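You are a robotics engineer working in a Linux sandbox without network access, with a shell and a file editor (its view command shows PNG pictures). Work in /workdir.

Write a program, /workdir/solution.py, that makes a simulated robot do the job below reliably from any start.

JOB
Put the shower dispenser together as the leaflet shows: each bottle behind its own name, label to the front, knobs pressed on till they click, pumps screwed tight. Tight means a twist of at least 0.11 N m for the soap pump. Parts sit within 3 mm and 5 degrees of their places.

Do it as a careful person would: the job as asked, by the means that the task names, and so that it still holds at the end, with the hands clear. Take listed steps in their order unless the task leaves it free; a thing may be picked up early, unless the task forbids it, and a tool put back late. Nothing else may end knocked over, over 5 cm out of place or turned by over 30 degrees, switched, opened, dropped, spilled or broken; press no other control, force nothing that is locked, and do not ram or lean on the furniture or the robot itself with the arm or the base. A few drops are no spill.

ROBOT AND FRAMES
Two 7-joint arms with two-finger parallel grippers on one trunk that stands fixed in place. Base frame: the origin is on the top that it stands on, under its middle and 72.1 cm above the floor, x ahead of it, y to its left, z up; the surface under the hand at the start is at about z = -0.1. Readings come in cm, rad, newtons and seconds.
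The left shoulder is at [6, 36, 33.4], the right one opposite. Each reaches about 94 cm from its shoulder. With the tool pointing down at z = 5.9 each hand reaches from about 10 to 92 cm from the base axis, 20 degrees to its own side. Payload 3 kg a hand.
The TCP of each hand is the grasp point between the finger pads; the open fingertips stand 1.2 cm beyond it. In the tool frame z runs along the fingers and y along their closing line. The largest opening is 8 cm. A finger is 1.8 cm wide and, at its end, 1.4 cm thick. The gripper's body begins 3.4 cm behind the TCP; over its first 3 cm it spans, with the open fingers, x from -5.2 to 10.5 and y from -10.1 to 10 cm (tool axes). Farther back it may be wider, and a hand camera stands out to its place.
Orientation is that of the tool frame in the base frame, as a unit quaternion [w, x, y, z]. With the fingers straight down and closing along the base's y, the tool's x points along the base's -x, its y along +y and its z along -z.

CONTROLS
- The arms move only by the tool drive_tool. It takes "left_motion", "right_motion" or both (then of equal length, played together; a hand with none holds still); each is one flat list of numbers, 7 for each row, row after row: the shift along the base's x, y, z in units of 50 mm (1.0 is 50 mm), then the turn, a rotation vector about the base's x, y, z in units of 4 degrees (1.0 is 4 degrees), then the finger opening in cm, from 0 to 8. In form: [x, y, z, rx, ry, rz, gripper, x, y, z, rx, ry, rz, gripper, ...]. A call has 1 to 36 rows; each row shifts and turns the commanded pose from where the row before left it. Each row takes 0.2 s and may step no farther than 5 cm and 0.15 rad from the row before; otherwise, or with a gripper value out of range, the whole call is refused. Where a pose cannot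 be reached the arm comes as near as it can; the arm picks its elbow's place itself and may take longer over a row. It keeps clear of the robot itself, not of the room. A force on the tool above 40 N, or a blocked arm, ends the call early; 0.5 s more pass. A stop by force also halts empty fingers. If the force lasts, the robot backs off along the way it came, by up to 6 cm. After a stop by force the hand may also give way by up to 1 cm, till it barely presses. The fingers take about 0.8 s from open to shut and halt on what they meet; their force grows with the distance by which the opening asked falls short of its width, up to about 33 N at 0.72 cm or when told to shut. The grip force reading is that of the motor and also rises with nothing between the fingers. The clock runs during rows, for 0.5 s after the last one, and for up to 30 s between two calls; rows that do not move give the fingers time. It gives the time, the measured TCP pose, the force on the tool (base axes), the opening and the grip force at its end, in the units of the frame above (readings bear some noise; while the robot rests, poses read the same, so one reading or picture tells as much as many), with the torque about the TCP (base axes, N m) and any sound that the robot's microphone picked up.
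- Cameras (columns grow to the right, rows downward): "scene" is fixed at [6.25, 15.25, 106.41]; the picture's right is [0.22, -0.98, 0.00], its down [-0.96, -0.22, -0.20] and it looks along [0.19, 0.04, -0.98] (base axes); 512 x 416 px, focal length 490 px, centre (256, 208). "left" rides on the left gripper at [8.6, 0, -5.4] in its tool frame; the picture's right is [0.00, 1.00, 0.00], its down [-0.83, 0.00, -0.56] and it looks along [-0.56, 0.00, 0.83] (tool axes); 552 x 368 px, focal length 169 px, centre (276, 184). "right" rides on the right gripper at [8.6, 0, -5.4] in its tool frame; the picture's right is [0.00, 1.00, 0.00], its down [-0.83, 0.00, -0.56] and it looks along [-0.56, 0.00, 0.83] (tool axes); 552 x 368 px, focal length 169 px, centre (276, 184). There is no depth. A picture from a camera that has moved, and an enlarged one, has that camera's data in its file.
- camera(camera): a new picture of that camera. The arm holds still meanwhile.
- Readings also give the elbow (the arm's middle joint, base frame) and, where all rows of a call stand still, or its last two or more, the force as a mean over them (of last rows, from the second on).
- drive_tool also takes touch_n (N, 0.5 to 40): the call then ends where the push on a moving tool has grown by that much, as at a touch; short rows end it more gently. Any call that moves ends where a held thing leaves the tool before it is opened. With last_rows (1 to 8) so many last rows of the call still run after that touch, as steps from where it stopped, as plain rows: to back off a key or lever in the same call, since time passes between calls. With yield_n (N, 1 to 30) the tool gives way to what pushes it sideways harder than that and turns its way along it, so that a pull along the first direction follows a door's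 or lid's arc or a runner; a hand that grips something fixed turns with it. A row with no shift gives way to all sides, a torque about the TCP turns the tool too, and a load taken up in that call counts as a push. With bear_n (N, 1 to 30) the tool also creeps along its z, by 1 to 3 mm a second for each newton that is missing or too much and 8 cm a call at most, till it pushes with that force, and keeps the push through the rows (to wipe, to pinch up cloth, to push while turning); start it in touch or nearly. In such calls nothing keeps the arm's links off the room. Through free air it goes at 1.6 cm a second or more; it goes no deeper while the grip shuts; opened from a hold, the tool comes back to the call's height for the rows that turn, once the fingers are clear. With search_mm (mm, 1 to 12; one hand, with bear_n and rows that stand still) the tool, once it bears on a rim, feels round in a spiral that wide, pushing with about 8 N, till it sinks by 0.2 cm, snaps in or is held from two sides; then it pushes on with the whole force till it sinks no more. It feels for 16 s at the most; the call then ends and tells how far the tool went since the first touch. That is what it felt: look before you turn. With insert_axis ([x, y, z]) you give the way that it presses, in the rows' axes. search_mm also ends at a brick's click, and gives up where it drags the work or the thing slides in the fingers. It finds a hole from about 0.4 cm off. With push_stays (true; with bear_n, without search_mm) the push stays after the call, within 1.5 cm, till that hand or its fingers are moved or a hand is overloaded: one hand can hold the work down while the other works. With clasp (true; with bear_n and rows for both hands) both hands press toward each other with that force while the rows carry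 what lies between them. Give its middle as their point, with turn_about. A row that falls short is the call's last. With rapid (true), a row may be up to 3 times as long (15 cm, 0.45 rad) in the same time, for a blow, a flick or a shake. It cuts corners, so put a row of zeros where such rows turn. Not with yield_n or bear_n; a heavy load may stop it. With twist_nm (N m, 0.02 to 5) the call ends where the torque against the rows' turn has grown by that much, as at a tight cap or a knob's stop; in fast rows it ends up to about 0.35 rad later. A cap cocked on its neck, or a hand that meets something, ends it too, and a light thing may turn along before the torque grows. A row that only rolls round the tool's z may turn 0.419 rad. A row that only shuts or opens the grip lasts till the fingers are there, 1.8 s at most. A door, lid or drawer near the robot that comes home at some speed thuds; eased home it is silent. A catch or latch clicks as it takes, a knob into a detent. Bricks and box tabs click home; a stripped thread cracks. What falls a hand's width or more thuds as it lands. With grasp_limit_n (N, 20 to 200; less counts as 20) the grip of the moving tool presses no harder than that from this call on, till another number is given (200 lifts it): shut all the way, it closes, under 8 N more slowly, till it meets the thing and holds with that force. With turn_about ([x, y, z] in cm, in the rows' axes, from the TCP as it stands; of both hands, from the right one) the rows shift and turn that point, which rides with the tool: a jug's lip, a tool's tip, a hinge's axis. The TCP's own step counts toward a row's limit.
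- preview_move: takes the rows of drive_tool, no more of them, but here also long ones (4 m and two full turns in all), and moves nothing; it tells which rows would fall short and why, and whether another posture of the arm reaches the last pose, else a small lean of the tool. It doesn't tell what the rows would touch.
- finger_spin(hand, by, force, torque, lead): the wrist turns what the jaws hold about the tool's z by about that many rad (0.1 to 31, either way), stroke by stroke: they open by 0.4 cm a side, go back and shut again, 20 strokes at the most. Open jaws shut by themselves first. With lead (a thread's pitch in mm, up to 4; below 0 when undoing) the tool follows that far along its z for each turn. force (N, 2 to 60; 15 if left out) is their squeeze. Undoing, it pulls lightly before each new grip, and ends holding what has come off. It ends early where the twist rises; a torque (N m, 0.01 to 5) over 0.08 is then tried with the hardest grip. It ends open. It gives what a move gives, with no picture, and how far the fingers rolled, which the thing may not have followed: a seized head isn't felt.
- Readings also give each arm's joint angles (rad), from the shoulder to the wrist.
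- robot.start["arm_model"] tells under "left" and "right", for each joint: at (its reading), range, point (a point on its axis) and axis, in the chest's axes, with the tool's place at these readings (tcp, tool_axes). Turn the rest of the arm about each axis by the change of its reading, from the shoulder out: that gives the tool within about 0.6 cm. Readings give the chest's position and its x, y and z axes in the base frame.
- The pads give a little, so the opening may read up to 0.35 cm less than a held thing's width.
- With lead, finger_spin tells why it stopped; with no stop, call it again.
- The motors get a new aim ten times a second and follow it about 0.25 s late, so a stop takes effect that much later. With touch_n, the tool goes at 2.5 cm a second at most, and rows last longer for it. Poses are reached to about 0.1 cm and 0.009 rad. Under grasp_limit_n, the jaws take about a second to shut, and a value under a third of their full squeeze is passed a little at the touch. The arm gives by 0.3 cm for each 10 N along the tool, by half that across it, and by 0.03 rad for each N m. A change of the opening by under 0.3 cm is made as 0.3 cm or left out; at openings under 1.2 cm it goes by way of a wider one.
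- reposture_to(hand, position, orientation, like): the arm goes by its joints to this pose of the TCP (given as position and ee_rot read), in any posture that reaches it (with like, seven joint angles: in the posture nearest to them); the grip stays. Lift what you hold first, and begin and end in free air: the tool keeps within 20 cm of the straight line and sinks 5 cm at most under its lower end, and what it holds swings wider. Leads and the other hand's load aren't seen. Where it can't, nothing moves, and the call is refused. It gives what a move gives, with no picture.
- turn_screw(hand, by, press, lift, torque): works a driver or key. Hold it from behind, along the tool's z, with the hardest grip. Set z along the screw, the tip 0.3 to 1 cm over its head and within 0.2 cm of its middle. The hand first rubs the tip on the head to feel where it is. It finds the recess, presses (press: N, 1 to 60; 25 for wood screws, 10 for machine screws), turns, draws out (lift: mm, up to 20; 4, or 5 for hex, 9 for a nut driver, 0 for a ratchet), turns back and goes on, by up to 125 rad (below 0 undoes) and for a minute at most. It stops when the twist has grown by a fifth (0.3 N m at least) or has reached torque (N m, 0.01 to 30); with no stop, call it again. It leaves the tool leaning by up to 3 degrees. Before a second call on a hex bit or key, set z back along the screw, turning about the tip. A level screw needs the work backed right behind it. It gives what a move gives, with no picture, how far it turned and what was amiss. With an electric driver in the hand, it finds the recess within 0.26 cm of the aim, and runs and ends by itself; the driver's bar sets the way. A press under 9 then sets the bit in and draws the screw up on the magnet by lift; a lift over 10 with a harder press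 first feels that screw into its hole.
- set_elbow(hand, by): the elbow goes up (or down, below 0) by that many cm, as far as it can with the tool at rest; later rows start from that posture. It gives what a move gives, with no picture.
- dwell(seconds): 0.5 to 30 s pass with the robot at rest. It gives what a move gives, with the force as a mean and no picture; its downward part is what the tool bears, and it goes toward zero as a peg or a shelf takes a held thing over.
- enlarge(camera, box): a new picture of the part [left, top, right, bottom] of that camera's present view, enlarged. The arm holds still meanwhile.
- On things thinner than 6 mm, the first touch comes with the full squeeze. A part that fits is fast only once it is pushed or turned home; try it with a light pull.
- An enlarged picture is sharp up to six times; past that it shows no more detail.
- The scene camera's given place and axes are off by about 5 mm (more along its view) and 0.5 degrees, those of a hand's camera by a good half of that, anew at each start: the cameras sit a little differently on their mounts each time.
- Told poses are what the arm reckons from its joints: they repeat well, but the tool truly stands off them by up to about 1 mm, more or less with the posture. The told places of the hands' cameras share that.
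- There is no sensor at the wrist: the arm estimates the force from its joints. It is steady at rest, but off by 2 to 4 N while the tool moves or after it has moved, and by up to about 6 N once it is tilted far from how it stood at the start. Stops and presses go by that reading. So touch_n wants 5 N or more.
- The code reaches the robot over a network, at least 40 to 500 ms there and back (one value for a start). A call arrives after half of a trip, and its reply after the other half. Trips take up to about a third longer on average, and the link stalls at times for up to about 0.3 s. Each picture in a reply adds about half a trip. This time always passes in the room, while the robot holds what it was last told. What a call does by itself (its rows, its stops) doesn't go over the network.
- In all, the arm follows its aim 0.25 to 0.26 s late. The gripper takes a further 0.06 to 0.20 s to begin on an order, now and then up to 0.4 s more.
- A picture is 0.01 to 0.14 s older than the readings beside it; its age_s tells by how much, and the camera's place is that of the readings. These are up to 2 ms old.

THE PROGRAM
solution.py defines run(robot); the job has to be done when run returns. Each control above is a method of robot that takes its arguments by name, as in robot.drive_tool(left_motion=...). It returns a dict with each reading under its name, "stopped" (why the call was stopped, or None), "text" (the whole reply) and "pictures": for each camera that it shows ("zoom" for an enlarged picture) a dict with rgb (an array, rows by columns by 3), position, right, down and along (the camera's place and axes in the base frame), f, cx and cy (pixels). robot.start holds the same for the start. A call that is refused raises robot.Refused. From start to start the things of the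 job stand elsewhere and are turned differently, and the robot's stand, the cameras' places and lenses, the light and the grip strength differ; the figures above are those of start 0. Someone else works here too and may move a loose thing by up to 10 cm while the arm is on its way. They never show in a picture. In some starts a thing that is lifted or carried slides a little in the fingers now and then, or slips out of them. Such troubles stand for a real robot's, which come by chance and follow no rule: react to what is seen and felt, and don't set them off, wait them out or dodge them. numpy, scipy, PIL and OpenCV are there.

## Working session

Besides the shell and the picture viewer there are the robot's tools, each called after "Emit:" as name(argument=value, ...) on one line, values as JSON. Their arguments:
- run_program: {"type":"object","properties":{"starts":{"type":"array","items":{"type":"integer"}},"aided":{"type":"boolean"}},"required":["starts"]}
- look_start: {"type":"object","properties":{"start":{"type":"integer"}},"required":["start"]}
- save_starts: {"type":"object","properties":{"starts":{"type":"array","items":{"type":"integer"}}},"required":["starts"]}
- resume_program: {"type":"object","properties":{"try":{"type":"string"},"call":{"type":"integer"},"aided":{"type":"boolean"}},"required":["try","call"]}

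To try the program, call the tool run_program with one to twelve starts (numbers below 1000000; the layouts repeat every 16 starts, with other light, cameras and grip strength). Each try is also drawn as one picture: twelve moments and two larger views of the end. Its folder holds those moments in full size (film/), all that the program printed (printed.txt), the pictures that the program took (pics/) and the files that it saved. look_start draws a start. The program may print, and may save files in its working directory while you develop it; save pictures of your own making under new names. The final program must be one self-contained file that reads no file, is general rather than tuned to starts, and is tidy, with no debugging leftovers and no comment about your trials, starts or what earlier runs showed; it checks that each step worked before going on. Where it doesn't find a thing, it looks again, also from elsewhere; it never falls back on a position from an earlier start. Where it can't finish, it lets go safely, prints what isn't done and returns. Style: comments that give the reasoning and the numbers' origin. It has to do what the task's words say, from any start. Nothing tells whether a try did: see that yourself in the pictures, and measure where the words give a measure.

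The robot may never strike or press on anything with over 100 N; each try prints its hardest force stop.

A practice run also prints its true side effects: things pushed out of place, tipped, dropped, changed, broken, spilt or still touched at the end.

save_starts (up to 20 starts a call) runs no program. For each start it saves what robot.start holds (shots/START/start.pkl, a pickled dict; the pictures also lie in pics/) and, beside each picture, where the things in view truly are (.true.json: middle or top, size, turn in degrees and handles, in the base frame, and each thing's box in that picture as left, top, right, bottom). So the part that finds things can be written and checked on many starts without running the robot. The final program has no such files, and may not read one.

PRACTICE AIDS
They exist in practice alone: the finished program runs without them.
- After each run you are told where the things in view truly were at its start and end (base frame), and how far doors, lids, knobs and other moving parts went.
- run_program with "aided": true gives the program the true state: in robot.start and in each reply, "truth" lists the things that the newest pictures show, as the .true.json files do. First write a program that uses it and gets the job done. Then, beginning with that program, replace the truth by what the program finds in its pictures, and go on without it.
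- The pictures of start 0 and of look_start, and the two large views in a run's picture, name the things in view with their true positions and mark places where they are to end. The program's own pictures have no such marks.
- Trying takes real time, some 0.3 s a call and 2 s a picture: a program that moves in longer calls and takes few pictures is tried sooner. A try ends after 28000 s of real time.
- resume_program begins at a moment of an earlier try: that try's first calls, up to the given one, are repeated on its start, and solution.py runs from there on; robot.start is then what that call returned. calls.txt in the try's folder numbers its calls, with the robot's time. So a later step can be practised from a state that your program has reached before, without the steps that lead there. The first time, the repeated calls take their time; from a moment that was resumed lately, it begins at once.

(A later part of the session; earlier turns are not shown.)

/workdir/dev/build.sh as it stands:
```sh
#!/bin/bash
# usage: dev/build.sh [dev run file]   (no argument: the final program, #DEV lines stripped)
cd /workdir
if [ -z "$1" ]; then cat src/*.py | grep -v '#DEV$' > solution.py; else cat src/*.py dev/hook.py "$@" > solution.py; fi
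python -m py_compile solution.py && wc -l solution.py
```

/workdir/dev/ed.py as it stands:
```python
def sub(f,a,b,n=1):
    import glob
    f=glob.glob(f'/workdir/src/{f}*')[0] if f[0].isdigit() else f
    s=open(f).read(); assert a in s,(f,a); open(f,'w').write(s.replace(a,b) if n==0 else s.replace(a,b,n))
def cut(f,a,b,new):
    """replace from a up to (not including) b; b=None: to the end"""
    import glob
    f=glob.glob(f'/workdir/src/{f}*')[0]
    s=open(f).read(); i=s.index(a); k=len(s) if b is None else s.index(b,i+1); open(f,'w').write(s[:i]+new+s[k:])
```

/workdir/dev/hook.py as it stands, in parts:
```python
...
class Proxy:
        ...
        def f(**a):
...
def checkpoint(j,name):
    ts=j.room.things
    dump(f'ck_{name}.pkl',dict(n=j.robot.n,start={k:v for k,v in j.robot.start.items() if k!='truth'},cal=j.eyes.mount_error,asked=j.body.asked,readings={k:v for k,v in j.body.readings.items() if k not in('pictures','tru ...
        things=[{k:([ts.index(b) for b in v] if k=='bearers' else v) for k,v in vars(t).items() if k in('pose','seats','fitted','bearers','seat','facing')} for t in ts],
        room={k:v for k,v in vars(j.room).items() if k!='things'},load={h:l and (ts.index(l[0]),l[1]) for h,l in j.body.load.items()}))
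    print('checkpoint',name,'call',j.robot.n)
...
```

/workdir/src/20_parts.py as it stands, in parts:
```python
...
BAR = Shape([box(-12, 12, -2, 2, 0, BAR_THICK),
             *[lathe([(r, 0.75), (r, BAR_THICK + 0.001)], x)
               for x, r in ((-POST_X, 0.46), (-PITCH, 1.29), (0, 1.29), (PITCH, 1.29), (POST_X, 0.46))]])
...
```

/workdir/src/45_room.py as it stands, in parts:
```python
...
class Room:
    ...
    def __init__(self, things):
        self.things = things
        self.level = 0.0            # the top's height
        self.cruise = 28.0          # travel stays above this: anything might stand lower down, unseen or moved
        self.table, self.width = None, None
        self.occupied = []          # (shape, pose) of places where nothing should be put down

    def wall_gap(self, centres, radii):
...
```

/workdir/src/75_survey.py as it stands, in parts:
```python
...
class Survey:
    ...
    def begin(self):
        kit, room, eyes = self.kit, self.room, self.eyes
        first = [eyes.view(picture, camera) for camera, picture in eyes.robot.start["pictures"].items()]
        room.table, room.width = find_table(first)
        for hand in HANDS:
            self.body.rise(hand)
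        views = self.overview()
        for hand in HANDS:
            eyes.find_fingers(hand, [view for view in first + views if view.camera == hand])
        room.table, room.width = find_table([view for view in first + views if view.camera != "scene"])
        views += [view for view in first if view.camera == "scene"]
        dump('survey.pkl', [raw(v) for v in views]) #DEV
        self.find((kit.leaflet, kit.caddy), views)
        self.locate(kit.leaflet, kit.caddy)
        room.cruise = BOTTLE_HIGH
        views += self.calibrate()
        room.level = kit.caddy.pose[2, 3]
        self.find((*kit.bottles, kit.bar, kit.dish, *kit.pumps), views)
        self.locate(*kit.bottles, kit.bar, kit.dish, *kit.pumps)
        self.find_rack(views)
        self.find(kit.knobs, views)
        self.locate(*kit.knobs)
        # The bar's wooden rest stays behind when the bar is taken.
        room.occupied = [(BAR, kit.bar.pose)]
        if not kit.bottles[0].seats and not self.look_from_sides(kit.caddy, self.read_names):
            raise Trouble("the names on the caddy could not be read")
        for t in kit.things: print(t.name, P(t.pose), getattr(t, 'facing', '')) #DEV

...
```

Emit:
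run_program(starts=[2,3,8], aided=true)

```text
start 2: the program crashed; ended at 56 s after 39 calls; force stops 0; side effects: none; picture: runs/024_start2/film.png
truly, at the start (base frame, cm): dispenser caddy middle [40.7, -19.9, 5.7], turned -82.0 degrees; drip dish middle [29.3, -40.5, 0.4], turned -75.0 degrees; shampoo bottle middle [23.4, 5.8, 5.6], turned -66.0 degrees; conditioner bottle middle [26.1, 17.1, 5.6], turned -66.0 degrees; body wash bottle middle [15.9, -12.8, 5.6], turned -105.0 degrees; locking bar middle [39.6, 8.2, 1.0], turned -84.0 degrees; lock knob middle [38.3, -38.4, 0.7], turned -95.0 degrees; lock knob middle [39.3, -51.8, 0.7], turned -117.0 degrees; soap pump middle [44.9, -41.6, 6.9], turned -84.0 degrees; soap pump middle [45.7, -48.5, 6.9], turned -84.0 degrees; soap pump middle [46.4, -55.5, 6.9], turned -84.0 degrees; leaflet middle [59.2, -25.0, 12.9], turned -84.0 degrees
truly, at the end (base frame, cm): dispenser caddy middle [40.7, -19.9, 5.7], turned -82.0 degrees; drip dish middle [29.3, -40.5, 0.4], turned -75.0 degrees; shampoo bottle middle [23.4, 5.8, 5.6], turned -66.0 degrees; conditioner bottle middle [26.1, 17.1, 5.6], turned -66.0 degrees; body wash bottle middle [15.9, -12.8, 5.6], turned -105.0 degrees; locking bar middle [39.6, 8.2, 1.0], turned -84.0 degrees; lock knob middle [38.3, -38.4, 0.7], turned -95.0 degrees; lock knob middle [39.3, -51.8, 0.7], turned -117.0 degrees; soap pump middle [44.9, -41.6, 6.9], turned -84.0 degrees; soap pump middle [45.7, -48.5, 6.9], turned -84.0 degrees; soap pump middle [46.4, -55.5, 6.9], turned -84.0 degrees; leaflet middle [59.2, -25.0, 12.9], turned -84.0 degrees
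 [59.08 -24.81 -0.00 yaw -83.7 tilt 0.0] 
caddy [40.73 -19.83 -0.20 yaw -81.4 tilt 0.0] 
rack [46.61 -48.30 -0.20 yaw -83.4 tilt 0.0] 
drip dish [29.38 -40.51 -0.20 yaw 105.0 tilt 0.0] True
shampoo bottle [23.47 5.94 -0.22 yaw 19.9 tilt 0.0] False
conditioner bottle [26.03 17.10 -0.21 yaw 22.7 tilt 0.0] False
body wash bottle [15.78 -12.80 -0.23 yaw -106.4 tilt 0.0] True
locking bar [39.51 8.31 0.68 yaw 96.3 tilt 0.0] True
knob [38.31 -38.40 -0.20 yaw -0.6 tilt 0.0] True
knob [39.25 -51.75 -0.20 yaw 2.9 tilt 0.0] True
pump [45.93 -41.39 9.18 yaw -83.4 tilt 0.0] True
pump [46.66 -48.35 9.19 yaw -87.0 tilt 0.0] True
pump [47.39 -55.28 9.19 yaw -86.1 tilt 0.0] True
Traceback (most recent call last):
  File "solution.py", line 2083, in run
    stage()
    ~~~~~^^
  File "solution.py", line 2026, in work
    checkpoint(self, self.kit.parts.index(part)) #DEV
    ~~~~~~~~~~^^^^^^^^^^^^^^^^^^^^^^^^^^^^^^^^^^
  File "solution.py", line 2119, in checkpoint
    dump(f'ck_{name}.pkl',dict(n=j.robot.n,start={k:v for k,v in j.robot.start.items() if k!='truth'},cal=j.eyes.mount_error,asked=j.body.asked,readings={k:v for k,v in j.body.readings.items() if k not in('pictures','truth')},
    ~~~~^^^^^^^^^^^^^^^^^^^^^^^^^^^^^^^^^^^^^^^^^^^^^^^^^^^^^^^^^^^^^^^^^^^^^^^^^^^^^^^^^^^^^^^^^^^^^^^^^^^^^^^^^^^^^^^^^^^^^^^^^^^^^^^^^^^^^^^^^^^^^^^^^^^^^^^^^^^^^^^^^^^^^^^^^^^^^^^^^^^^^^^^^^^^^^^^^^^^^^^^^^^^^^^^^^^^^^^^^^
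  File "solution.py", line 2092, in dump
    def dump(name,obj): pickle.dump(obj,open(name,'wb'))
                        ~~~~~~~~~~~^^^^^^^^^^^^^^^^^^^^^
_pickle.PicklingError: Can't pickle <class '<run_path>.Shape'>: import of module '<run_path>' failed

start 3: the program crashed; ended at 49 s after 39 calls; force stops 0; side effects: none; picture: runs/024_start3/film.png
truly, at the start (base frame, cm): dispenser caddy middle [39.1, -25.3, 5.6], turned -94.0 degrees; drip dish middle [23.6, -50.3, 0.4], turned -57.0 degrees; shampoo bottle middle [16.3, -5.7, 5.6], turned -70.0 degrees; conditioner bottle middle [30.5, 14.1, 5.6], turned -106.0 degrees; body wash bottle middle [29.0, -2.5, 5.6], turned -113.0 degrees; locking bar middle [41.3, 6.2, 0.9], turned -87.0 degrees; lock knob middle [33.4, -46.6, 0.6], turned -102.0 degrees; lock knob middle [34.2, -55.7, 0.6], turned -62.0 degrees; soap pump middle [42.8, -44.5, 6.9], turned -89.0 degrees; soap pump middle [42.9, -51.5, 6.9], turned -89.0 degrees; soap pump middle [43.1, -58.4, 6.9], turned -89.0 degrees; leaflet middle [63.2, -15.7, 12.9], turned -80.0 degrees
truly, at the end (base frame, cm): dispenser caddy middle [39.1, -25.3, 5.6], turned -94.0 degrees; drip dish middle [23.6, -50.3, 0.4], turned -57.0 degrees; shampoo bottle middle [16.3, -5.7, 5.6], turned -70.0 degrees; conditioner bottle middle [30.5, 14.1, 5.6], turned -106.0 degrees; body wash bottle middle [29.0, -2.5, 5.6], turned -113.0 degrees; locking bar middle [41.3, 6.2, 0.9], turned -87.0 degrees; lock knob middle [33.4, -46.6, 0.6], turned -102.0 degrees; lock knob middle [34.2, -55.7, 0.6], turned -62.0 degrees; soap pump middle [42.8, -44.5, 6.9], turned -89.0 degrees; soap pump middle [42.9, -51.5, 6.9], turned -89.0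 degrees; soap pump middle [43.1, -58.4, 6.9], turned -89.0 degrees; leaflet middle [63.2, -15.7, 12.9], turned -80.0 degrees
t [62.90 -15.67 -0.01 yaw -79.4 tilt 0.0] 
caddy [39.10 -25.35 -0.27 yaw -93.6 tilt 0.0] 
rack [43.80 -51.40 -0.27 yaw -88.4 tilt 0.0] 
drip dish [23.59 -50.45 -0.26 yaw 123.8 tilt 0.0] True
shampoo bottle [16.14 -5.81 -0.30 yaw 22.3 tilt 0.0] False
conditioner bottle [30.26 13.90 -0.28 yaw 75.7 tilt 0.0] False
body wash bottle [28.86 -2.51 -0.30 yaw 69.9 tilt 0.0] False
locking bar [41.06 6.18 0.63 yaw 92.8 tilt 0.0] True
knob [34.19 -55.77 -0.26 yaw 5.2 tilt 0.0] True
knob [33.38 -46.61 -0.26 yaw -5.9 tilt 0.0] True
pump [43.71 -44.39 9.13 yaw -89.1 tilt 0.0] True
pump [43.93 -51.46 9.13 yaw -89.4 tilt 0.0] True
pump [44.04 -58.49 9.13 yaw -91.1 tilt 0.0] True
Traceback (most recent call last):
  File "solution.py", line 2083, in run
    stage()
    ~~~~~^^
  File "solution.py", line 2026, in work
    checkpoint(self, self.kit.parts.index(part)) #DEV
    ~~~~~~~~~~^^^^^^^^^^^^^^^^^^^^^^^^^^^^^^^^^^
  File "solution.py", line 2119, in checkpoint
    dump(f'ck_{name}.pkl',dict(n=j.robot.n,start={k:v for k,v in j.robot.start.items() if k!='truth'},cal=j.eyes.mount_error,asked=j.body.asked,readings={k:v for k,v in j.body.readings.items() if k not in('pictures','truth')},
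    ~~~~^^^^^^^^^^^^^^^^^^^^^^^^^^^^^^^^^^^^^^^^^^^^^^^^^^^^^^^^^^^^^^^^^^^^^^^^^^^^^^^^^^^^^^^^^^^^^^^^^^^^^^^^^^^^^^^^^^^^^^^^^^^^^^^^^^^^^^^^^^^^^^^^^^^^^^^^^^^^^^^^^^^^^^^^^^^^^^^^^^^^^^^^^^^^^^^^^^^^^^^^^^^^^^^^^^^^^^^^^^
  File "solution.py", line 2092, in dump
    def dump(name,obj): pickle.dump(obj,open(name,'wb'))
                        ~~~~~~~~~~~^^^^^^^^^^^^^^^^^^^^^
_pickle.PicklingError: Can't pickle <class '<run_path>.Shape'>: import of module '<run_path>' failed

start 8: the program crashed; ended at 49 s after 38 calls; force stops 0; side effects: none; picture: runs/024_start8/film.png
truly, at the start (base frame, cm): dispenser caddy middle [40.2, -17.0, 6.0], turned -62.0 degrees; drip dish middle [25.0, -39.6, 0.7], turned -99.0 degrees; shampoo bottle middle [14.1, 10.0, 5.9], turned -45.0 degrees; conditioner bottle middle [28.1, 12.0, 5.9], turned -112.0 degrees; body wash bottle middle [20.8, -5.3, 5.9], turned -48.0 degrees; locking bar middle [37.4, 12.0, 1.3], turned -86.0 degrees; lock knob middle [33.9, -34.9, 1.0], turned -89.0 degrees; lock knob middle [32.4, -46.9, 1.0], turned -60.0 degrees; soap pump middle [40.9, -37.9, 7.2], turned -86.0 degrees; soap pump middle [41.4, -44.9, 7.2], turned -86.0 degrees; soap pump middle [41.8, -51.9, 7.2], turned -86.0 degrees; leaflet middle [61.7, -17.3, 13.2], turned -86.0 degrees
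truly, at the end (base frame, cm): dispenser caddy middle [40.2, -17.0, 6.0], turned -62.0 degrees; drip dish middle [25.0, -39.6, 0.7], turned -99.0 degrees; shampoo bottle middle [14.1, 10.0, 5.9], turned -45.0 degrees; conditioner bottle middle [28.1, 12.0, 5.9], turned -112.0 degrees; body wash bottle middle [20.8, -5.3, 5.9], turned -48.0 degrees; locking bar middle [37.4, 12.0, 1.3], turned -86.0 degrees; lock knob middle [33.9, -34.9, 1.0], turned -89.0 degrees; lock knob middle [32.4, -46.9, 1.0], turned -60.0 degrees; soap pump middle [40.9, -37.9, 7.2], turned -86.0 degrees; soap pump middle [41.4, -44.9, 7.2], turned -86.0 degrees; leaflet middle [61.7, -17.3, 13.2], turned -86.0 degrees
.0]
leaflet [61.79 -17.35 0.01 yaw -86.2 tilt 0.0] 
caddy [40.21 -16.95 0.10 yaw -62.0 tilt 0.0] 
rack [42.38 -44.79 0.10 yaw -85.2 tilt 0.0] 
drip dish [24.98 -39.66 0.10 yaw 81.0 tilt 0.0] True
shampoo bottle [14.11 9.98 0.09 yaw 134.2 tilt 0.0] True
conditioner bottle [28.09 11.89 0.07 yaw 69.1 tilt 0.0] False
body wash bottle [20.83 -5.36 0.08 yaw 42.4 tilt 0.0] False
locking bar [37.36 11.92 0.98 yaw 94.1 tilt 0.0] True
knob [33.83 -34.92 0.10 yaw 1.0 tilt 0.0] True
knob [32.17 -47.02 0.10 yaw -0.6 tilt 0.0] True
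pump [41.86 -37.87 9.49 yaw -86.7 tilt 0.0] True
pump [42.29 -44.82 9.49 yaw -88.0 tilt 0.0] True
pump [42.79 -51.75 9.49 yaw -86.1 tilt 0.0] True
Traceback (most recent call last):
  File "solution.py", line 2083, in run
    stage()
    ~~~~~^^
  File "solution.py", line 2026, in work
    checkpoint(self, self.kit.parts.index(part)) #DEV
    ~~~~~~~~~~^^^^^^^^^^^^^^^^^^^^^^^^^^^^^^^^^^
  File "solution.py", line 2119, in checkpoint
    dump(f'ck_{name}.pkl',dict(n=j.robot.n,start={k:v for k,v in j.robot.start.items() if k!='truth'},cal=j.eyes.mount_error,asked=j.body.asked,readings={k:v for k,v in j.body.readings.items() if k not in('pictures','truth')},
    ~~~~^^^^^^^^^^^^^^^^^^^^^^^^^^^^^^^^^^^^^^^^^^^^^^^^^^^^^^^^^^^^^^^^^^^^^^^^^^^^^^^^^^^^^^^^^^^^^^^^^^^^^^^^^^^^^^^^^^^^^^^^^^^^^^^^^^^^^^^^^^^^^^^^^^^^^^^^^^^^^^^^^^^^^^^^^^^^^^^^^^^^^^^^^^^^^^^^^^^^^^^^^^^^^^^^^^^^^^^^^^
  File "solution.py", line 2092, in dump
    def dump(name,obj): pickle.dump(obj,open(name,'wb'))
                        ~~~~~~~~~~~^^^^^^^^^^^^^^^^^^^^^
_pickle.PicklingError: Can't pickle <class '<run_path>.Shape'>: import of module '<run_path>' failed
```

```bash
cd /workdir && python - <<'E'
import sys; sys.path.insert(0,'dev')
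from ed import *
sub('45','''        self.occupied = []          # (shape, pose) of places where nothing should be put down
''','''        self.bar_rest = None        # where the bar first lay: its wooden rest stays there
''')
sub('75','''        # The bar's wooden rest stays behind when the bar is taken.
        room.occupied = [(BAR, kit.bar.pose)]
''','''        room.bar_rest = kit.bar.pose
''')
sub('78','room.occupied','[(BAR, room.bar_rest)]')
sub('dev/hook.py','def dump(','''import builtins,linecache
_log=open('log.txt','w') if __name__ not in('lib','__main__') else None
def print(*a,**k):
    if 'file' in k or _log is None: return builtins.print(*a,**k)
    builtins.print(*a,file=_log,flush=True);f=sys._getframe(1)
    if not linecache.getline(f.f_code.co_filename,f.f_lineno).rstrip().endswith('#DEV'): builtins.print(' '.join(map(str,a))[:130])
def dump(''')
sub('dev/hook.py',"'seat','facing')","'seat','facing','last_seen')")
E
dev/build.sh dev/r0.py
```

```text
2143 solution.py
```

Emit:
run_program(starts=[2,3,8], aided=true)

```text
start 2: the program ran to its end; ended at 837 s after 483 calls; force stops 0; side effects: none; picture: runs/025_start2/film.png
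truly, at the start (base frame, cm): dispenser caddy middle [40.7, -19.9, 5.7], turned -82.0 degrees; drip dish middle [29.3, -40.5, 0.4], turned -75.0 degrees; shampoo bottle middle [23.4, 5.8, 5.6], turned -66.0 degrees; conditioner bottle middle [26.1, 17.1, 5.6], turned -66.0 degrees; body wash bottle middle [15.9, -12.8, 5.6], turned -105.0 degrees; locking bar middle [39.6, 8.2, 1.0], turned -84.0 degrees; lock knob middle [38.3, -38.4, 0.7], turned -95.0 degrees; lock knob middle [39.3, -51.8, 0.7], turned -117.0 degrees; soap pump middle [44.9, -41.6, 6.9], turned -84.0 degrees; soap pump middle [45.7, -48.5, 6.9], turned -84.0 degrees; soap pump middle [46.4, -55.5, 6.9], turned -84.0 degrees; leaflet middle [59.2, -25.0, 12.9], turned -84.0 degrees
truly, at the end (base frame, cm): dispenser caddy middle [40.7, -19.9, 5.7], turned -82.0 degrees; drip dish middle [38.0, -20.4, 1.2], turned -82.0 degrees; shampoo bottle middle [41.9, -12.8, 6.4], turned -83.0 degrees; conditioner bottle middle [42.9, -19.6, 6.4], turned -83.0 degrees; body wash bottle middle [43.9, -26.3, 6.4], turned -83.0 degrees; locking bar middle [42.9, -19.6, 9.9], turned -82.0 degrees; lock knob middle [41.4, -8.9, 11.3], turned -148.0 degrees; lock knob middle [44.5, -30.2, 11.3], turned 3.0 degrees; soap pump middle [41.9, -19.7, 8.4], turned -83.0 degrees; soap pump middle [41.6, -11.9, 8.6], turned -159.0 degrees; soap pump middle [43.0, -26.6, 8.4], turned -72.0 degrees; leaflet middle [59.2, -25.0, 12.9], turned -84.0 degrees
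checkpoint 0 call 39
checkpoint 1 call 73
checkpoint 2 call 107
checkpoint 3 call 135
checkpoint 4 call 166
checkpoint 5 call 197
checkpoint 6 call 227
checkpoint 7 call 260
checkpoint 8 call 339
checkpoint 9 call 401
The dispenser is put together.

start 3: the program ran to its end; ended at 875 s after 546 calls; force stops 0; side effects: none; picture: runs/025_start3/film.png
truly, at the start (base frame, cm): dispenser caddy middle [39.1, -25.3, 5.6], turned -94.0 degrees; drip dish middle [23.6, -50.3, 0.4], turned -57.0 degrees; shampoo bottle middle [16.3, -5.7, 5.6], turned -70.0 degrees; conditioner bottle middle [30.5, 14.1, 5.6], turned -106.0 degrees; body wash bottle middle [29.0, -2.5, 5.6], turned -113.0 degrees; locking bar middle [41.3, 6.2, 0.9], turned -87.0 degrees; lock knob middle [33.4, -46.6, 0.6], turned -102.0 degrees; lock knob middle [34.2, -55.7, 0.6], turned -62.0 degrees; soap pump middle [42.8, -44.5, 6.9], turned -89.0 degrees; soap pump middle [42.9, -51.5, 6.9], turned -89.0 degrees; soap pump middle [43.1, -58.4, 6.9], turned -89.0 degrees; leaflet middle [63.2, -15.7, 12.9], turned -80.0 degrees
truly, at the end (base frame, cm): dispenser caddy middle [39.1, -25.4, 5.6], turned -94.0 degrees; drip dish middle [36.3, -25.2, 1.2], turned 87.0 degrees; shampoo bottle middle [41.8, -18.7, 6.4], turned -95.0 degrees; conditioner bottle middle [41.4, -25.5, 6.4], turned -95.0 degrees; body wash bottle middle [40.9, -32.3, 6.4], turned -95.0 degrees; locking bar middle [41.3, -25.5, 9.9], turned -94.0 degrees; lock knob middle [40.7, -36.3, 11.3], turned -73.0 degrees; lock knob middle [42.1, -14.7, 11.3], turned 79.0 degrees; soap pump middle [40.8, -18.6, 8.4], turned -95.0 degrees; soap pump middle [40.4, -25.4, 8.4], turned -94.0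 degrees; soap pump middle [39.9, -32.2, 8.4], turned -95.0 degrees; leaflet middle [63.2, -15.7, 12.9], turned -80.0 degrees
checkpoint 0 call 39
checkpoint 1 call 103
checkpoint 2 call 137
checkpoint 3 call 173
checkpoint 4 call 207
checkpoint 5 call 238
checkpoint 6 call 269
checkpoint 7 call 299
checkpoint 8 call 381
checkpoint 9 call 463
The dispenser is put together.

start 8: the program ran to its end; ended at 707 s after 445 calls; force stops 0; side effects: none; picture: runs/025_start8/film.png
truly, at the start (base frame, cm): dispenser caddy middle [40.2, -17.0, 6.0], turned -62.0 degrees; drip dish middle [25.0, -39.6, 0.7], turned -99.0 degrees; shampoo bottle middle [14.1, 10.0, 5.9], turned -45.0 degrees; conditioner bottle middle [28.1, 12.0, 5.9], turned -112.0 degrees; body wash bottle middle [20.8, -5.3, 5.9], turned -48.0 degrees; locking bar middle [37.4, 12.0, 1.3], turned -86.0 degrees; lock knob middle [33.9, -34.9, 1.0], turned -89.0 degrees; lock knob middle [32.4, -46.9, 1.0], turned -60.0 degrees; soap pump middle [40.9, -37.9, 7.2], turned -86.0 degrees; soap pump middle [41.4, -44.9, 7.2], turned -86.0 degrees; soap pump middle [41.8, -51.9, 7.2], turned -86.0 degrees; leaflet middle [61.7, -17.3, 13.2], turned -86.0 degrees
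truly, at the end (base frame, cm): dispenser caddy middle [37.3, -9.9, 6.0], turned -56.0 degrees; drip dish middle [34.9, -11.4, 1.5], turned 124.0 degrees; shampoo bottle middle [35.3, -2.9, 9.3], turned 124.0 degrees; conditioner bottle middle [39.1, -8.4, 9.3], turned -56.0 degrees; body wash bottle middle [42.9, -14.3, 6.7], turned -56.0 degrees; locking bar middle [39.4, -8.6, 13.1], turned -54.0 degrees; lock knob middle [50.5, -23.9, 0.9], turned 165.0 degrees; lock knob middle [21.6, 13.0, 0.9], turned 87.0 degrees; soap pump middle [38.7, -7.7, 11.6], turned -150.0 degrees; soap pump middle [34.9, -2.3, 11.9], turned -145.0 degrees; soap pump middle [41.8, -51.9, 7.2], turned -86.0 degrees; leaflet middle [61.7, -17.3, 13.2], turned -86.0 degrees
checkpoint 0 call 38
drip dish: the drip dish is not where it was
checkpoint 1 call 124
checkpoint 2 call 152
checkpoint 3 call 193
checkpoint 4 call 232
checkpoint 5 call 261
knob: the knob did not click
checkpoint 6 call 310
checkpoint 7 call 344
checkpoint 8 call 400
pump: the pump jammed early on its thread
pump: the pump slipped out of the fingers
pump: the pump is out of reach
pump: the pump is out of reach
pump: the pump is out of reach
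pump: the pump is out of reach
pump: the pump is out of reach
pump: the pump is out of reach
Stopped: the pump could not be fitted.
Not done: pump, pump
```

```bash
cd /workdir; sed -n '/checkpoint 7/,$p' runs/025_start2/log.txt | cut -c1-170 | sed 's/stopped in row.*one /STOP /'
```

```text
checkpoint 7 call 260
take pump right 0.16 [0.00 0.00 4.00 yaw -90.0 tilt 180.0] [-0.14 -0.02  0.    2.72 -0.    0.44 -0.25]
   legs 2 drift [ 0.02  0.   -0.02  0.   -0.01 -0.    0.01]
find pump 0.51 [45.93 -41.43 9.20 yaw -83.8 tilt 0.0]
   width 2.24
   grip [-0.1  -0.09  0.05] [-0.23  0.8  -0.16] 0.78
   legs 2 drift [-0.01  0.    0.02 -0.    0.01  0.01  0.  ] [ 0.36 -0.34  0.06  2.64  0.02  0.83  0.25]
   caddy [-0.05 -0.12 0.09 yaw 0.0 tilt 0.0] 0.72
   grip [ 0.04  0.02 -0.03] [-0.09 -0.01  0.22] 0.77
   lowered [0.00 -0.00 0.05 yaw 0.1 tilt 0.2] [ 1.6 -0.3  0.5] False
   caddy [0.02 0.01 0.01 yaw -0.0 tilt 0.0] 0.72
   grip [ 0.   -0.    0.02] [-0.2   0.22  0.2 ] 0.76
   lowered [-0.03 0.12 -0.03 yaw -0.0 tilt 0.1] [ 0.8 -0.3  1. ] True
   slip 0.3 0.79 0.18
   turned 1.49 None [-0.04 0.07 -0.10 yaw -85.5 tilt 0.1] [-1.2  0.3  6.4]
   slip 0.8 1.45 0.21
   turned 4.63 None [-0.07 0.04 -0.23 yaw 94.5 tilt 0.1] [0.4 2.  3.3]
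   slip -0.6 0.75 0.18
   turned 7.79 None [-0.07 -0.04 -0.37 yaw -86.4 tilt 0.1] [ 1.7 -0.2  1.7]
   slip -2.4 0.98 0.39
   turned 10.83 None [0.05 0.02 -0.52 yaw 99.3 tilt 0.1] [0.6 1.7 2.9]
   slip 3.4 0.77 0.4
   turned 12.36 None [-0.03 -0.02 -0.58 yaw 12.0 tilt 0.1] [0.8 0.1 0.5]
   slip 9.3 0.81 0.36
   turned 12.58 False [-0.02 -0.04 -0.59 yaw -1.1 tilt 0.1] [-0.3  0.3  0.5]
checkpoint 8 call 339
take pump right 0.13 [0.00 0.00 4.00 yaw -90.0 tilt 180.0] [-0.05  0.04 -0.24  2.65  0.02  0.46 -0.36]
   legs 2 drift [ 0. -0. -0.  0.  0.  0. -0.]
find pump 0.71 [46.66 -48.39 9.19 yaw -83.6 tilt 0.0]
   width 2.24
   grip [-0.12 -0.   -0.02] [0.19 1.7  0.26] 0.78
   legs 3 drift [ 0.   -0.    0.    0.    0.01 -0.   -0.01] [ 0.5  -0.28  0.08  2.58  0.01  0.82  0.42]
   caddy [-0.01 -0.01 -0.02 yaw 0.1 tilt 0.0] 0.72
   grip [0.02 0.02 0.02] [ 0.1   0.02 -0.34] 0.8
   lowered [-0.05 -0.01 -0.06 yaw 0.1 tilt 0.1] [-0.1  0.1 -0.2] False
   caddy [0.02 0.03 -0.03 yaw 0.0 tilt 0.0] 0.69
   grip [-0.01 -0.   -0.  ] [-0.26  0.21  0.34] 0.78
   lowered [0.01 0.01 0.03 yaw -0.2 tilt 0.1] [1.1 0.1 0.5] True
   slip -0.0 0.81 0.25
   turned 1.35 None [-0.00 0.03 -0.04 yaw -77.5 tilt 0.3] [-0.1 -0.8  3. ]
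   slip -0.7 0.96 0.27
   turned 4.52 None [-0.04 -0.02 -0.20 yaw 101.3 tilt 0.3] [1.2 0.7 3.2]
   slip 41.1 0.8 0.3
   turned 6.95 None [0.03 0.02 -0.34 yaw -37.9 tilt 0.1] [1.4 0.1 1.9]
checkpoint 9 call 401
take pump right 0.17 [0.00 0.00 4.00 yaw -90.0 tilt 180.0] [-0.18  0.11 -0.25  2.55  0.06  0.49 -0.55]
   legs 2 drift [ 0.01 -0.   -0.01  0.   -0.   -0.    0.01]
find pump 0.7 [47.45 -55.35 9.19 yaw -83.7 tilt 0.0]
   width 2.24
   grip [-0.04 -0.07  0.01] [-0.3   1.27  0.01] 0.77
   legs 2 drift [-0. -0. -0.  0. -0. -0.  0.] [ 0.16 -0.39  0.1   2.68  0.03  0.82  0.09]
   caddy [-0.03 -0.06 0.03 yaw -0.0 tilt 0.0] 0.7
   grip [-0.02  0.01 -0.02] [-0.    0.14  0.27] 0.78
   lowered [-0.04 0.01 0.05 yaw -0.2 tilt 0.2] [ 2.   0.1 -0.4] False
   caddy [0.01 0.02 -0.00 yaw 0.0 tilt 0.0] 0.69
   grip [ 0.01 -0.01 -0.  ] [ 0.32  0.14 -0.06] 0.76
   lowered [0.01 0.00 0.00 yaw 0.3 tilt 0.3] [ 1.9 -0.3  1.5] True
   slip 0.4 0.75 0.23
   turned 1.65 None [-0.01 0.05 -0.07 yaw -94.0 tilt 0.4] [1.  0.3 2.1]
   slip -1.5 1.25 0.03
   turned 4.82 None [-0.04 0.01 -0.24 yaw 83.6 tilt 0.3] [-0.4  0.9  3.2]
   slip 1.0 0.66 0.21
   turned 7.81 None [0.01 0.03 -0.38 yaw -87.3 tilt 0.3] [-1.  -0.1  2.7]
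   slip -1.1 1.36 0.0
   turned 10.97 None [-0.04 -0.01 -0.56 yaw 91.5 tilt 0.2] [3.8 0.6 4.2]
   slip 42.0 0.84 0.57
   turned 11.68 None [-0.01 0.02 -0.57 yaw 50.7 tilt 0.2] [1.1 1.6 1.6]
The dispenser is put together.
cpu 40.266893881
```

```bash
cd /workdir && sed -n '/checkpoint 0/,/checkpoint 5/p' runs/025_start8/log.txt | cut -c1-150 | grep -v drift; grep -B1 TRUTH runs/025_start8/trace.txt | cut -c1-150 | sed -n '14,60p'
```

```text
checkpoint 0 call 38
take drip dish left 2.16 [0.00 -1.85 1.80 yaw -0.0 tilt 180.0] [ 1.23  1.28  0.16  0.83 -0.18  1.05 -0.37]
   preview left hand would fall short: row 4, 5, 6, 7, 8, 9, 10, 11, 12, 13, 14, 15, 16, 17, 18, 19, 20 (row 4: the arm would meet the other arm; shor
take drip dish left 2.25 [0.00 -1.85 1.80 yaw 180.0 tilt 171.4] [ 0.97  1.23  0.52  1.08 -0.56  0.82 -3.37]
   preview left hand would fall short: row 5, 6, 7, 8, 9, 10, 11, 12 (row 5: the arm would meet the other arm; short by 2.7 cm and 0.0 rad; another po
take drip dish left 2.43 [0.00 -1.85 1.80 yaw -0.0 tilt 171.4] [ 1.27  1.14  0.04  1.11  0.04  0.75 -0.48]
   preview left hand would fall short: row 4 (row 4: the arm would meet the other arm; short by 0.9 cm and 0.035 rad; another posture of the arm reach
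take drip dish left 2.52 [0.00 -1.85 1.80 yaw 180.0 tilt 180.0] [ 1.06  1.34  0.53  0.81 -0.59  1.11 -3.39]
   preview left hand would fall short: row 4, 5, 6, 7, 8, 9, 10, 11, 12, 19, 20 (row 4: the arm would meet the other arm; short by 1.2 cm and 0.0 rad;
take drip dish left 3.25 [0.00 -1.85 1.80 yaw 180.0 tilt 162.8] [ 0.93  1.17  0.5   1.25 -0.52  0.57 -3.38]
find drip dish 0.6 [17.08 -42.78 0.12 yaw 81.4 tilt 0.0]
drip dish: the drip dish is not where it was
TROUBLE at call 59
RELAY
take drip dish right 4.99 [-7.00 -1.85 1.80 yaw -0.0 tilt 134.2] [-1.03  0.3  -0.08  2.85  0.63  0.81 -0.04]
find drip dish 0.46 [16.98 -42.61 0.10 yaw 81.6 tilt 0.0]
   width 0.23
   grip [ 0.02 -0.06  0.01] [-0.   -0.23  0.44] 0.79
   grip [ 0.03 -0.02  0.03] [-0.03  0.   -0.19] 0.81
   lowered [-0.06 0.05 -0.04 yaw -0.2 tilt 0.1] [-2.4  1.5  2.1] True
take drip dish right 1.2 [0.00 -1.85 1.80 yaw -0.0 tilt 180.0] [-0.99  0.39 -0.    2.62 -0.    0.13 -0.96]
find drip dish 0.64 [28.70 -72.74 0.11 yaw -2.1 tilt 0.0]
   width 0.21
   grip [ 0.   -0.02  0.06] [0.03 0.42 0.14] 0.8
   caddy [-0.04 0.12 0.01 yaw 0.3 tilt 0.0] 0.78
   grip [-0.01 -0.01 -0.02] [ 0.04 -0.2  -0.04] 0.75
   lowered [0.06 0.04 -0.02 yaw 0.3 tilt 0.4] [-1.3  0.3  1. ] False
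   lowered [-0.04 0.04 -0.03 yaw -0.2 tilt 0.2] [-1.7  0.6  2.2] True
checkpoint 1 call 124
take shampoo bottle right 0.46 [0.00 0.00 10.70 yaw -60.0 tilt 180.0] [ 0.71  0.25  0.64  2.5  -0.34  0.46 -2.8 ]
find shampoo bottle 0.74 [13.96 9.99 0.08 yaw 45.7 tilt 0.0]
   label shampoo bottle [1. 0. 0. 0.] [1340.    0.    0.    0.]
   width 2.37
   grip [-0.02 -0.15  0.02] [-0.02  0.05 -0.06] 0.85
   caddy [0.09 -0.08 -0.00 yaw -0.4 tilt 0.0] 0.74
   grip [-0.03  0.01  0.05] [0.02 0.24 0.46] 0.85
   lowered [-0.03 -0.04 -0.11 yaw -0.1 tilt 0.2] [-0.9 -0.6  1.2] True
checkpoint 2 call 152
find conditioner bottle 0.75 [27.97 11.91 0.09 yaw -21.7 tilt 0.0]
   label conditioner bottle [0. 0. 0. 1.] [   0.    0.    0. 1202.]
find conditioner bottle 0.87 [28.02 11.93 0.07 yaw -21.5 tilt 0.0]
   label conditioner bottle [0. 0. 0. 1.] [   0.    0.    0. 3108.]
find conditioner bottle 0.88 [28.02 11.96 0.03 yaw 68.5 tilt 0.0]
   label conditioner bottle [0. 1. 0. 1.] [   0. 1789.    0. 3102.]
find conditioner bottle 0.87 [28.03 11.98 0.01 yaw 68.4 tilt 0.0]
   label conditioner bottle [1.   0.97 0.   1.  ] [1163. 3349.    0. 3101.]
take conditioner bottle right 0.2 [0.00 0.00 10.70 yaw 90.0 tilt 180.0] [ 1.16  0.32 -0.02  2.3   0.01  0.52 -1.63]
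find conditioner bottle 0.83 [28.11 11.99 0.07 yaw 68.3 tilt 0.0]
   label conditioner bottle [0. 0. 1. 0.] [   0.    0. 1899.    0.]
   width 2.23
   grip [-0.12 -0.03  0.03] [-0.33  0.32 -0.03] 0.82
   caddy [-0.06 -0.09 -0.02 yaw -0.1 tilt 0.0] 0.72
   grip [ 0.04 -0.03 -0.03] [-0.02 -0.35  0.15] 0.85
   lowered [-0.04 0.02 -0.02 yaw -0.1 tilt 0.4] [-0.9  0.1  2.3] True
checkpoint 3 call 193
find body wash bottle 0.78 [20.76 -5.28 0.09 yaw 42.1 tilt 0.0]
   label body wash bottle [0. 0. 1. 0.] [   0.    0. 1529.    0.]
find body wash bottle 0.82 [20.82 -5.34 -0.00 yaw 42.2 tilt 0.0]
   label body wash bottle [1. 0. 1. 0.] [1739.    0. 1521.    0.]
find body wash bottle 0.83 [20.82 -5.32 -0.02 yaw 42.3 tilt 0.0]
   label body wash bottle [1. 1. 1. 0.] [1735. 1399. 1517.    0.]
take body wash bottle left 0.16 [0.00 0.00 10.70 yaw 90.0 tilt 180.0] [ 1.23  0.14  0.    2.6  -0.    0.4  -1.18]
find body wash bottle 0.76 [20.88 -5.31 0.06 yaw 42.3 tilt 0.0]
   label body wash bottle [0. 0. 1. 0.] [   0.    0. 1928.    0.]
   width 2.23
   grip [-0.08  0.05  0.05] [-0.16 -0.03  0.23] 0.82
   caddy [0.08 0.06 -0.07 yaw -0.2 tilt 0.0] 0.71
   grip [0.04 0.02 0.03] [-0.2   0.17 -0.63] 0.82
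   lowered [0.05 0.08 -0.04 yaw -0.0 tilt 0.3] [-1.5  0.   0.1] True
checkpoint 4 call 232
take locking bar left 0.28 [0.00 0.00 1.33 yaw -0.0 tilt 180.0] [ 0.65  0.34 -0.    2.69 -0.    0.1  -0.84]
find locking bar 0.65 [37.47 12.02 0.98 yaw 94.0 tilt 0.0]
   width 3.93
   grip [-0.05  0.04  0.04] [-0.29  0.31 -0.15] 0.82
   caddy [-0.09 -0.00 0.01 yaw -0.2 tilt 0.0] 0.79
   grip [ 0.03  0.01 -0.02] [ 0.14  0.15 -0.03] 0.8
   lowered [-0.07 -0.02 0.05 yaw 0.2 tilt 0.0] [ 0.1 -0.5 -0.3] True
checkpoint 5 call 261
--
57 99.8 drive_tool {'left_motion': ([-0.11, -0.08, -15.54, 0.02, -0.12, 0.26], 7, 1.7), 'touch_n': 12.0} -> [26.65, -39.97, 3.54] F [-0.3, 2.1, 0.3] M
   TRUTH drip dish [17.0, -42.6, 0.7] -98.0 0
--
76 131.7 drive_tool {'right_motion': ([0.06, -0.22, 15.66, 0.11, 0.1, -0.05], 7, 0.0)} -> [17.77, -50.0, 19.13] F [-5.0, 0.9, -1.3] M [0.06, -0.53, -0
   TRUTH drip dish [17.0, -42.7, 18.0] -99.0 0
--
80 136.6 reposture_to {'hand': 'right', 'position': [35.74, -71.06, 19.07]} -> [35.72, -71.06, 19.04] F [-1.7, 2.2, -1.6] M [-0.23, -0.07, 0.23] w 0.2
   TRUTH drip dish [28.5, -72.7, 18.0] -2.0 1
--
82 143.4 drive_tool {'right_motion': ([0.02, 0.0, -15.34, -0.17, -0.0, -0.19], 7, 0.0), 'touch_n': 12.0} -> [35.74, -71.07, 3.73] F [-1.6, 0.3, 0.3] M
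   TRUTH drip dish [28.6, -72.7, 2.6] -2.0 0
--
107 179.1 reposture_to {'hand': 'right', 'position': [35.99, -19.18, 19.12]} -> [35.93, -19.19, 19.14] F [0.6, -1.4, 0.7] M [0.2, 0.04, 0.03] w 0.21 3
   TRUTH drip dish [37.6, -18.3, 18.0] 118.0 1
--
109 184.6 drive_tool {'right_motion': ([0.06, 0.01, -12.31, -0.25, -0.05, -0.16], 6, 0.0), 'touch_n': 12.0} -> [36.07, -19.21, 6.79] F [-1.6, 0.3, 0.8
   TRUTH drip dish [37.8, -18.4, 5.6] 118.0 0
--
142 234.1 reposture_to {'hand': 'right', 'position': [38.95, -9.8, 28.03]} -> [38.97, -9.8, 28.04] F [-1.9, 2.2, 0.5] M [-0.17, -0.2, -0.06] w 2.37 34
   TRUTH shampoo bottle [39.0, -9.8, 23.2] 118.0 0
--
144 239.3 drive_tool {'right_motion': ([-0.02, -0.0, -11.61, -0.06, -0.08, -0.0], 5, 0.0), 'touch_n': 12.0} -> [38.97, -9.81, 16.42] F [-1.9, -0.6, 1.
   TRUTH shampoo bottle [39.1, -9.8, 11.6] 118.0 0
--
151 248.3 drive_tool {'right_motion': ([0.0, 0.0, -4.96, 0.0, 0.0, 0.0], 17, 0.0), 'touch_n': 7.0} -> [38.95, -9.91, 11.57] F [-0.9, -0.6, 1.2] M [0.1
   TRUTH shampoo bottle [39.0, -9.9, 6.7] 117.0 0
--
180 291.6 drive_tool {'right_motion': ([-0.12, 0.06, 14.06, 0.09, 0.45, -0.0], 6, 0.0)} -> [28.01, 12.0, 27.96] F [-0.8, 1.7, -0.3] M [-0.1, -0.14, -0
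   TRUTH conditioner bottle [27.9, 12.0, 23.2] -112.0 1
--
183 295.6 reposture_to {'hand': 'right', 'position': [42.35, -15.86, 27.99]} -> [42.32, -15.84, 27.99] F [-1.4, 1.4, -0.3] M [-0.07, -0.12, 0.06] w 2.
   TRUTH conditioner bottle [42.2, -15.9, 23.2] -63.0 0
--
185 300.9 drive_tool {'right_motion': ([0.03, -0.02, -11.59, -0.15, -0.06, 0.09], 5, 0.0), 'touch_n': 12.0} -> [42.41, -15.89, 16.42] F [-2.2, 0.3, 0.
   TRUTH conditioner bottle [42.3, -16.0, 11.6] -63.0 0
--
192 309.7 drive_tool {'right_motion': ([0.0, 0.0, -4.85, 0.0, 0.0, 0.0], 17, 0.0), 'touch_n': 7.0} -> [42.29, -15.84, 11.53] F [-0.9, 0.1, 2.3] M [-0.
   TRUTH conditioner bottle [42.2, -15.9, 6.7] -63.0 0
--
219 356.1 drive_tool {'left_motion': ([-0.01, 0.0, 14.22, -0.07, -0.15, -0.0], 6, 0.0)} -> [20.89, -5.29, 28.09] F [-0.9, 0.4, -1.8] M [-0.15, -0.22, 
   TRUTH body wash bottle [20.9, -5.3, 23.3] -48.0 0
--
222 359.8 reposture_to {'hand': 'left', 'position': [45.37, -21.87, 28.06]} -> [45.42, -21.89, 28.08] F [-1.9, 0.5, -0.6] M [-0.17, -0.26, 0.28] w 2.2
   TRUTH body wash bottle [45.4, -21.9, 23.2] -62.0 0
--
224 365.1 drive_tool {'left_motion': ([-0.05, 0.02, -11.63, 0.18, 0.07, -0.03], 5, 0.0), 'touch_n': 12.0} -> [45.38, -21.89, 16.44] F [-0.6, 1.5, 1.6]
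```

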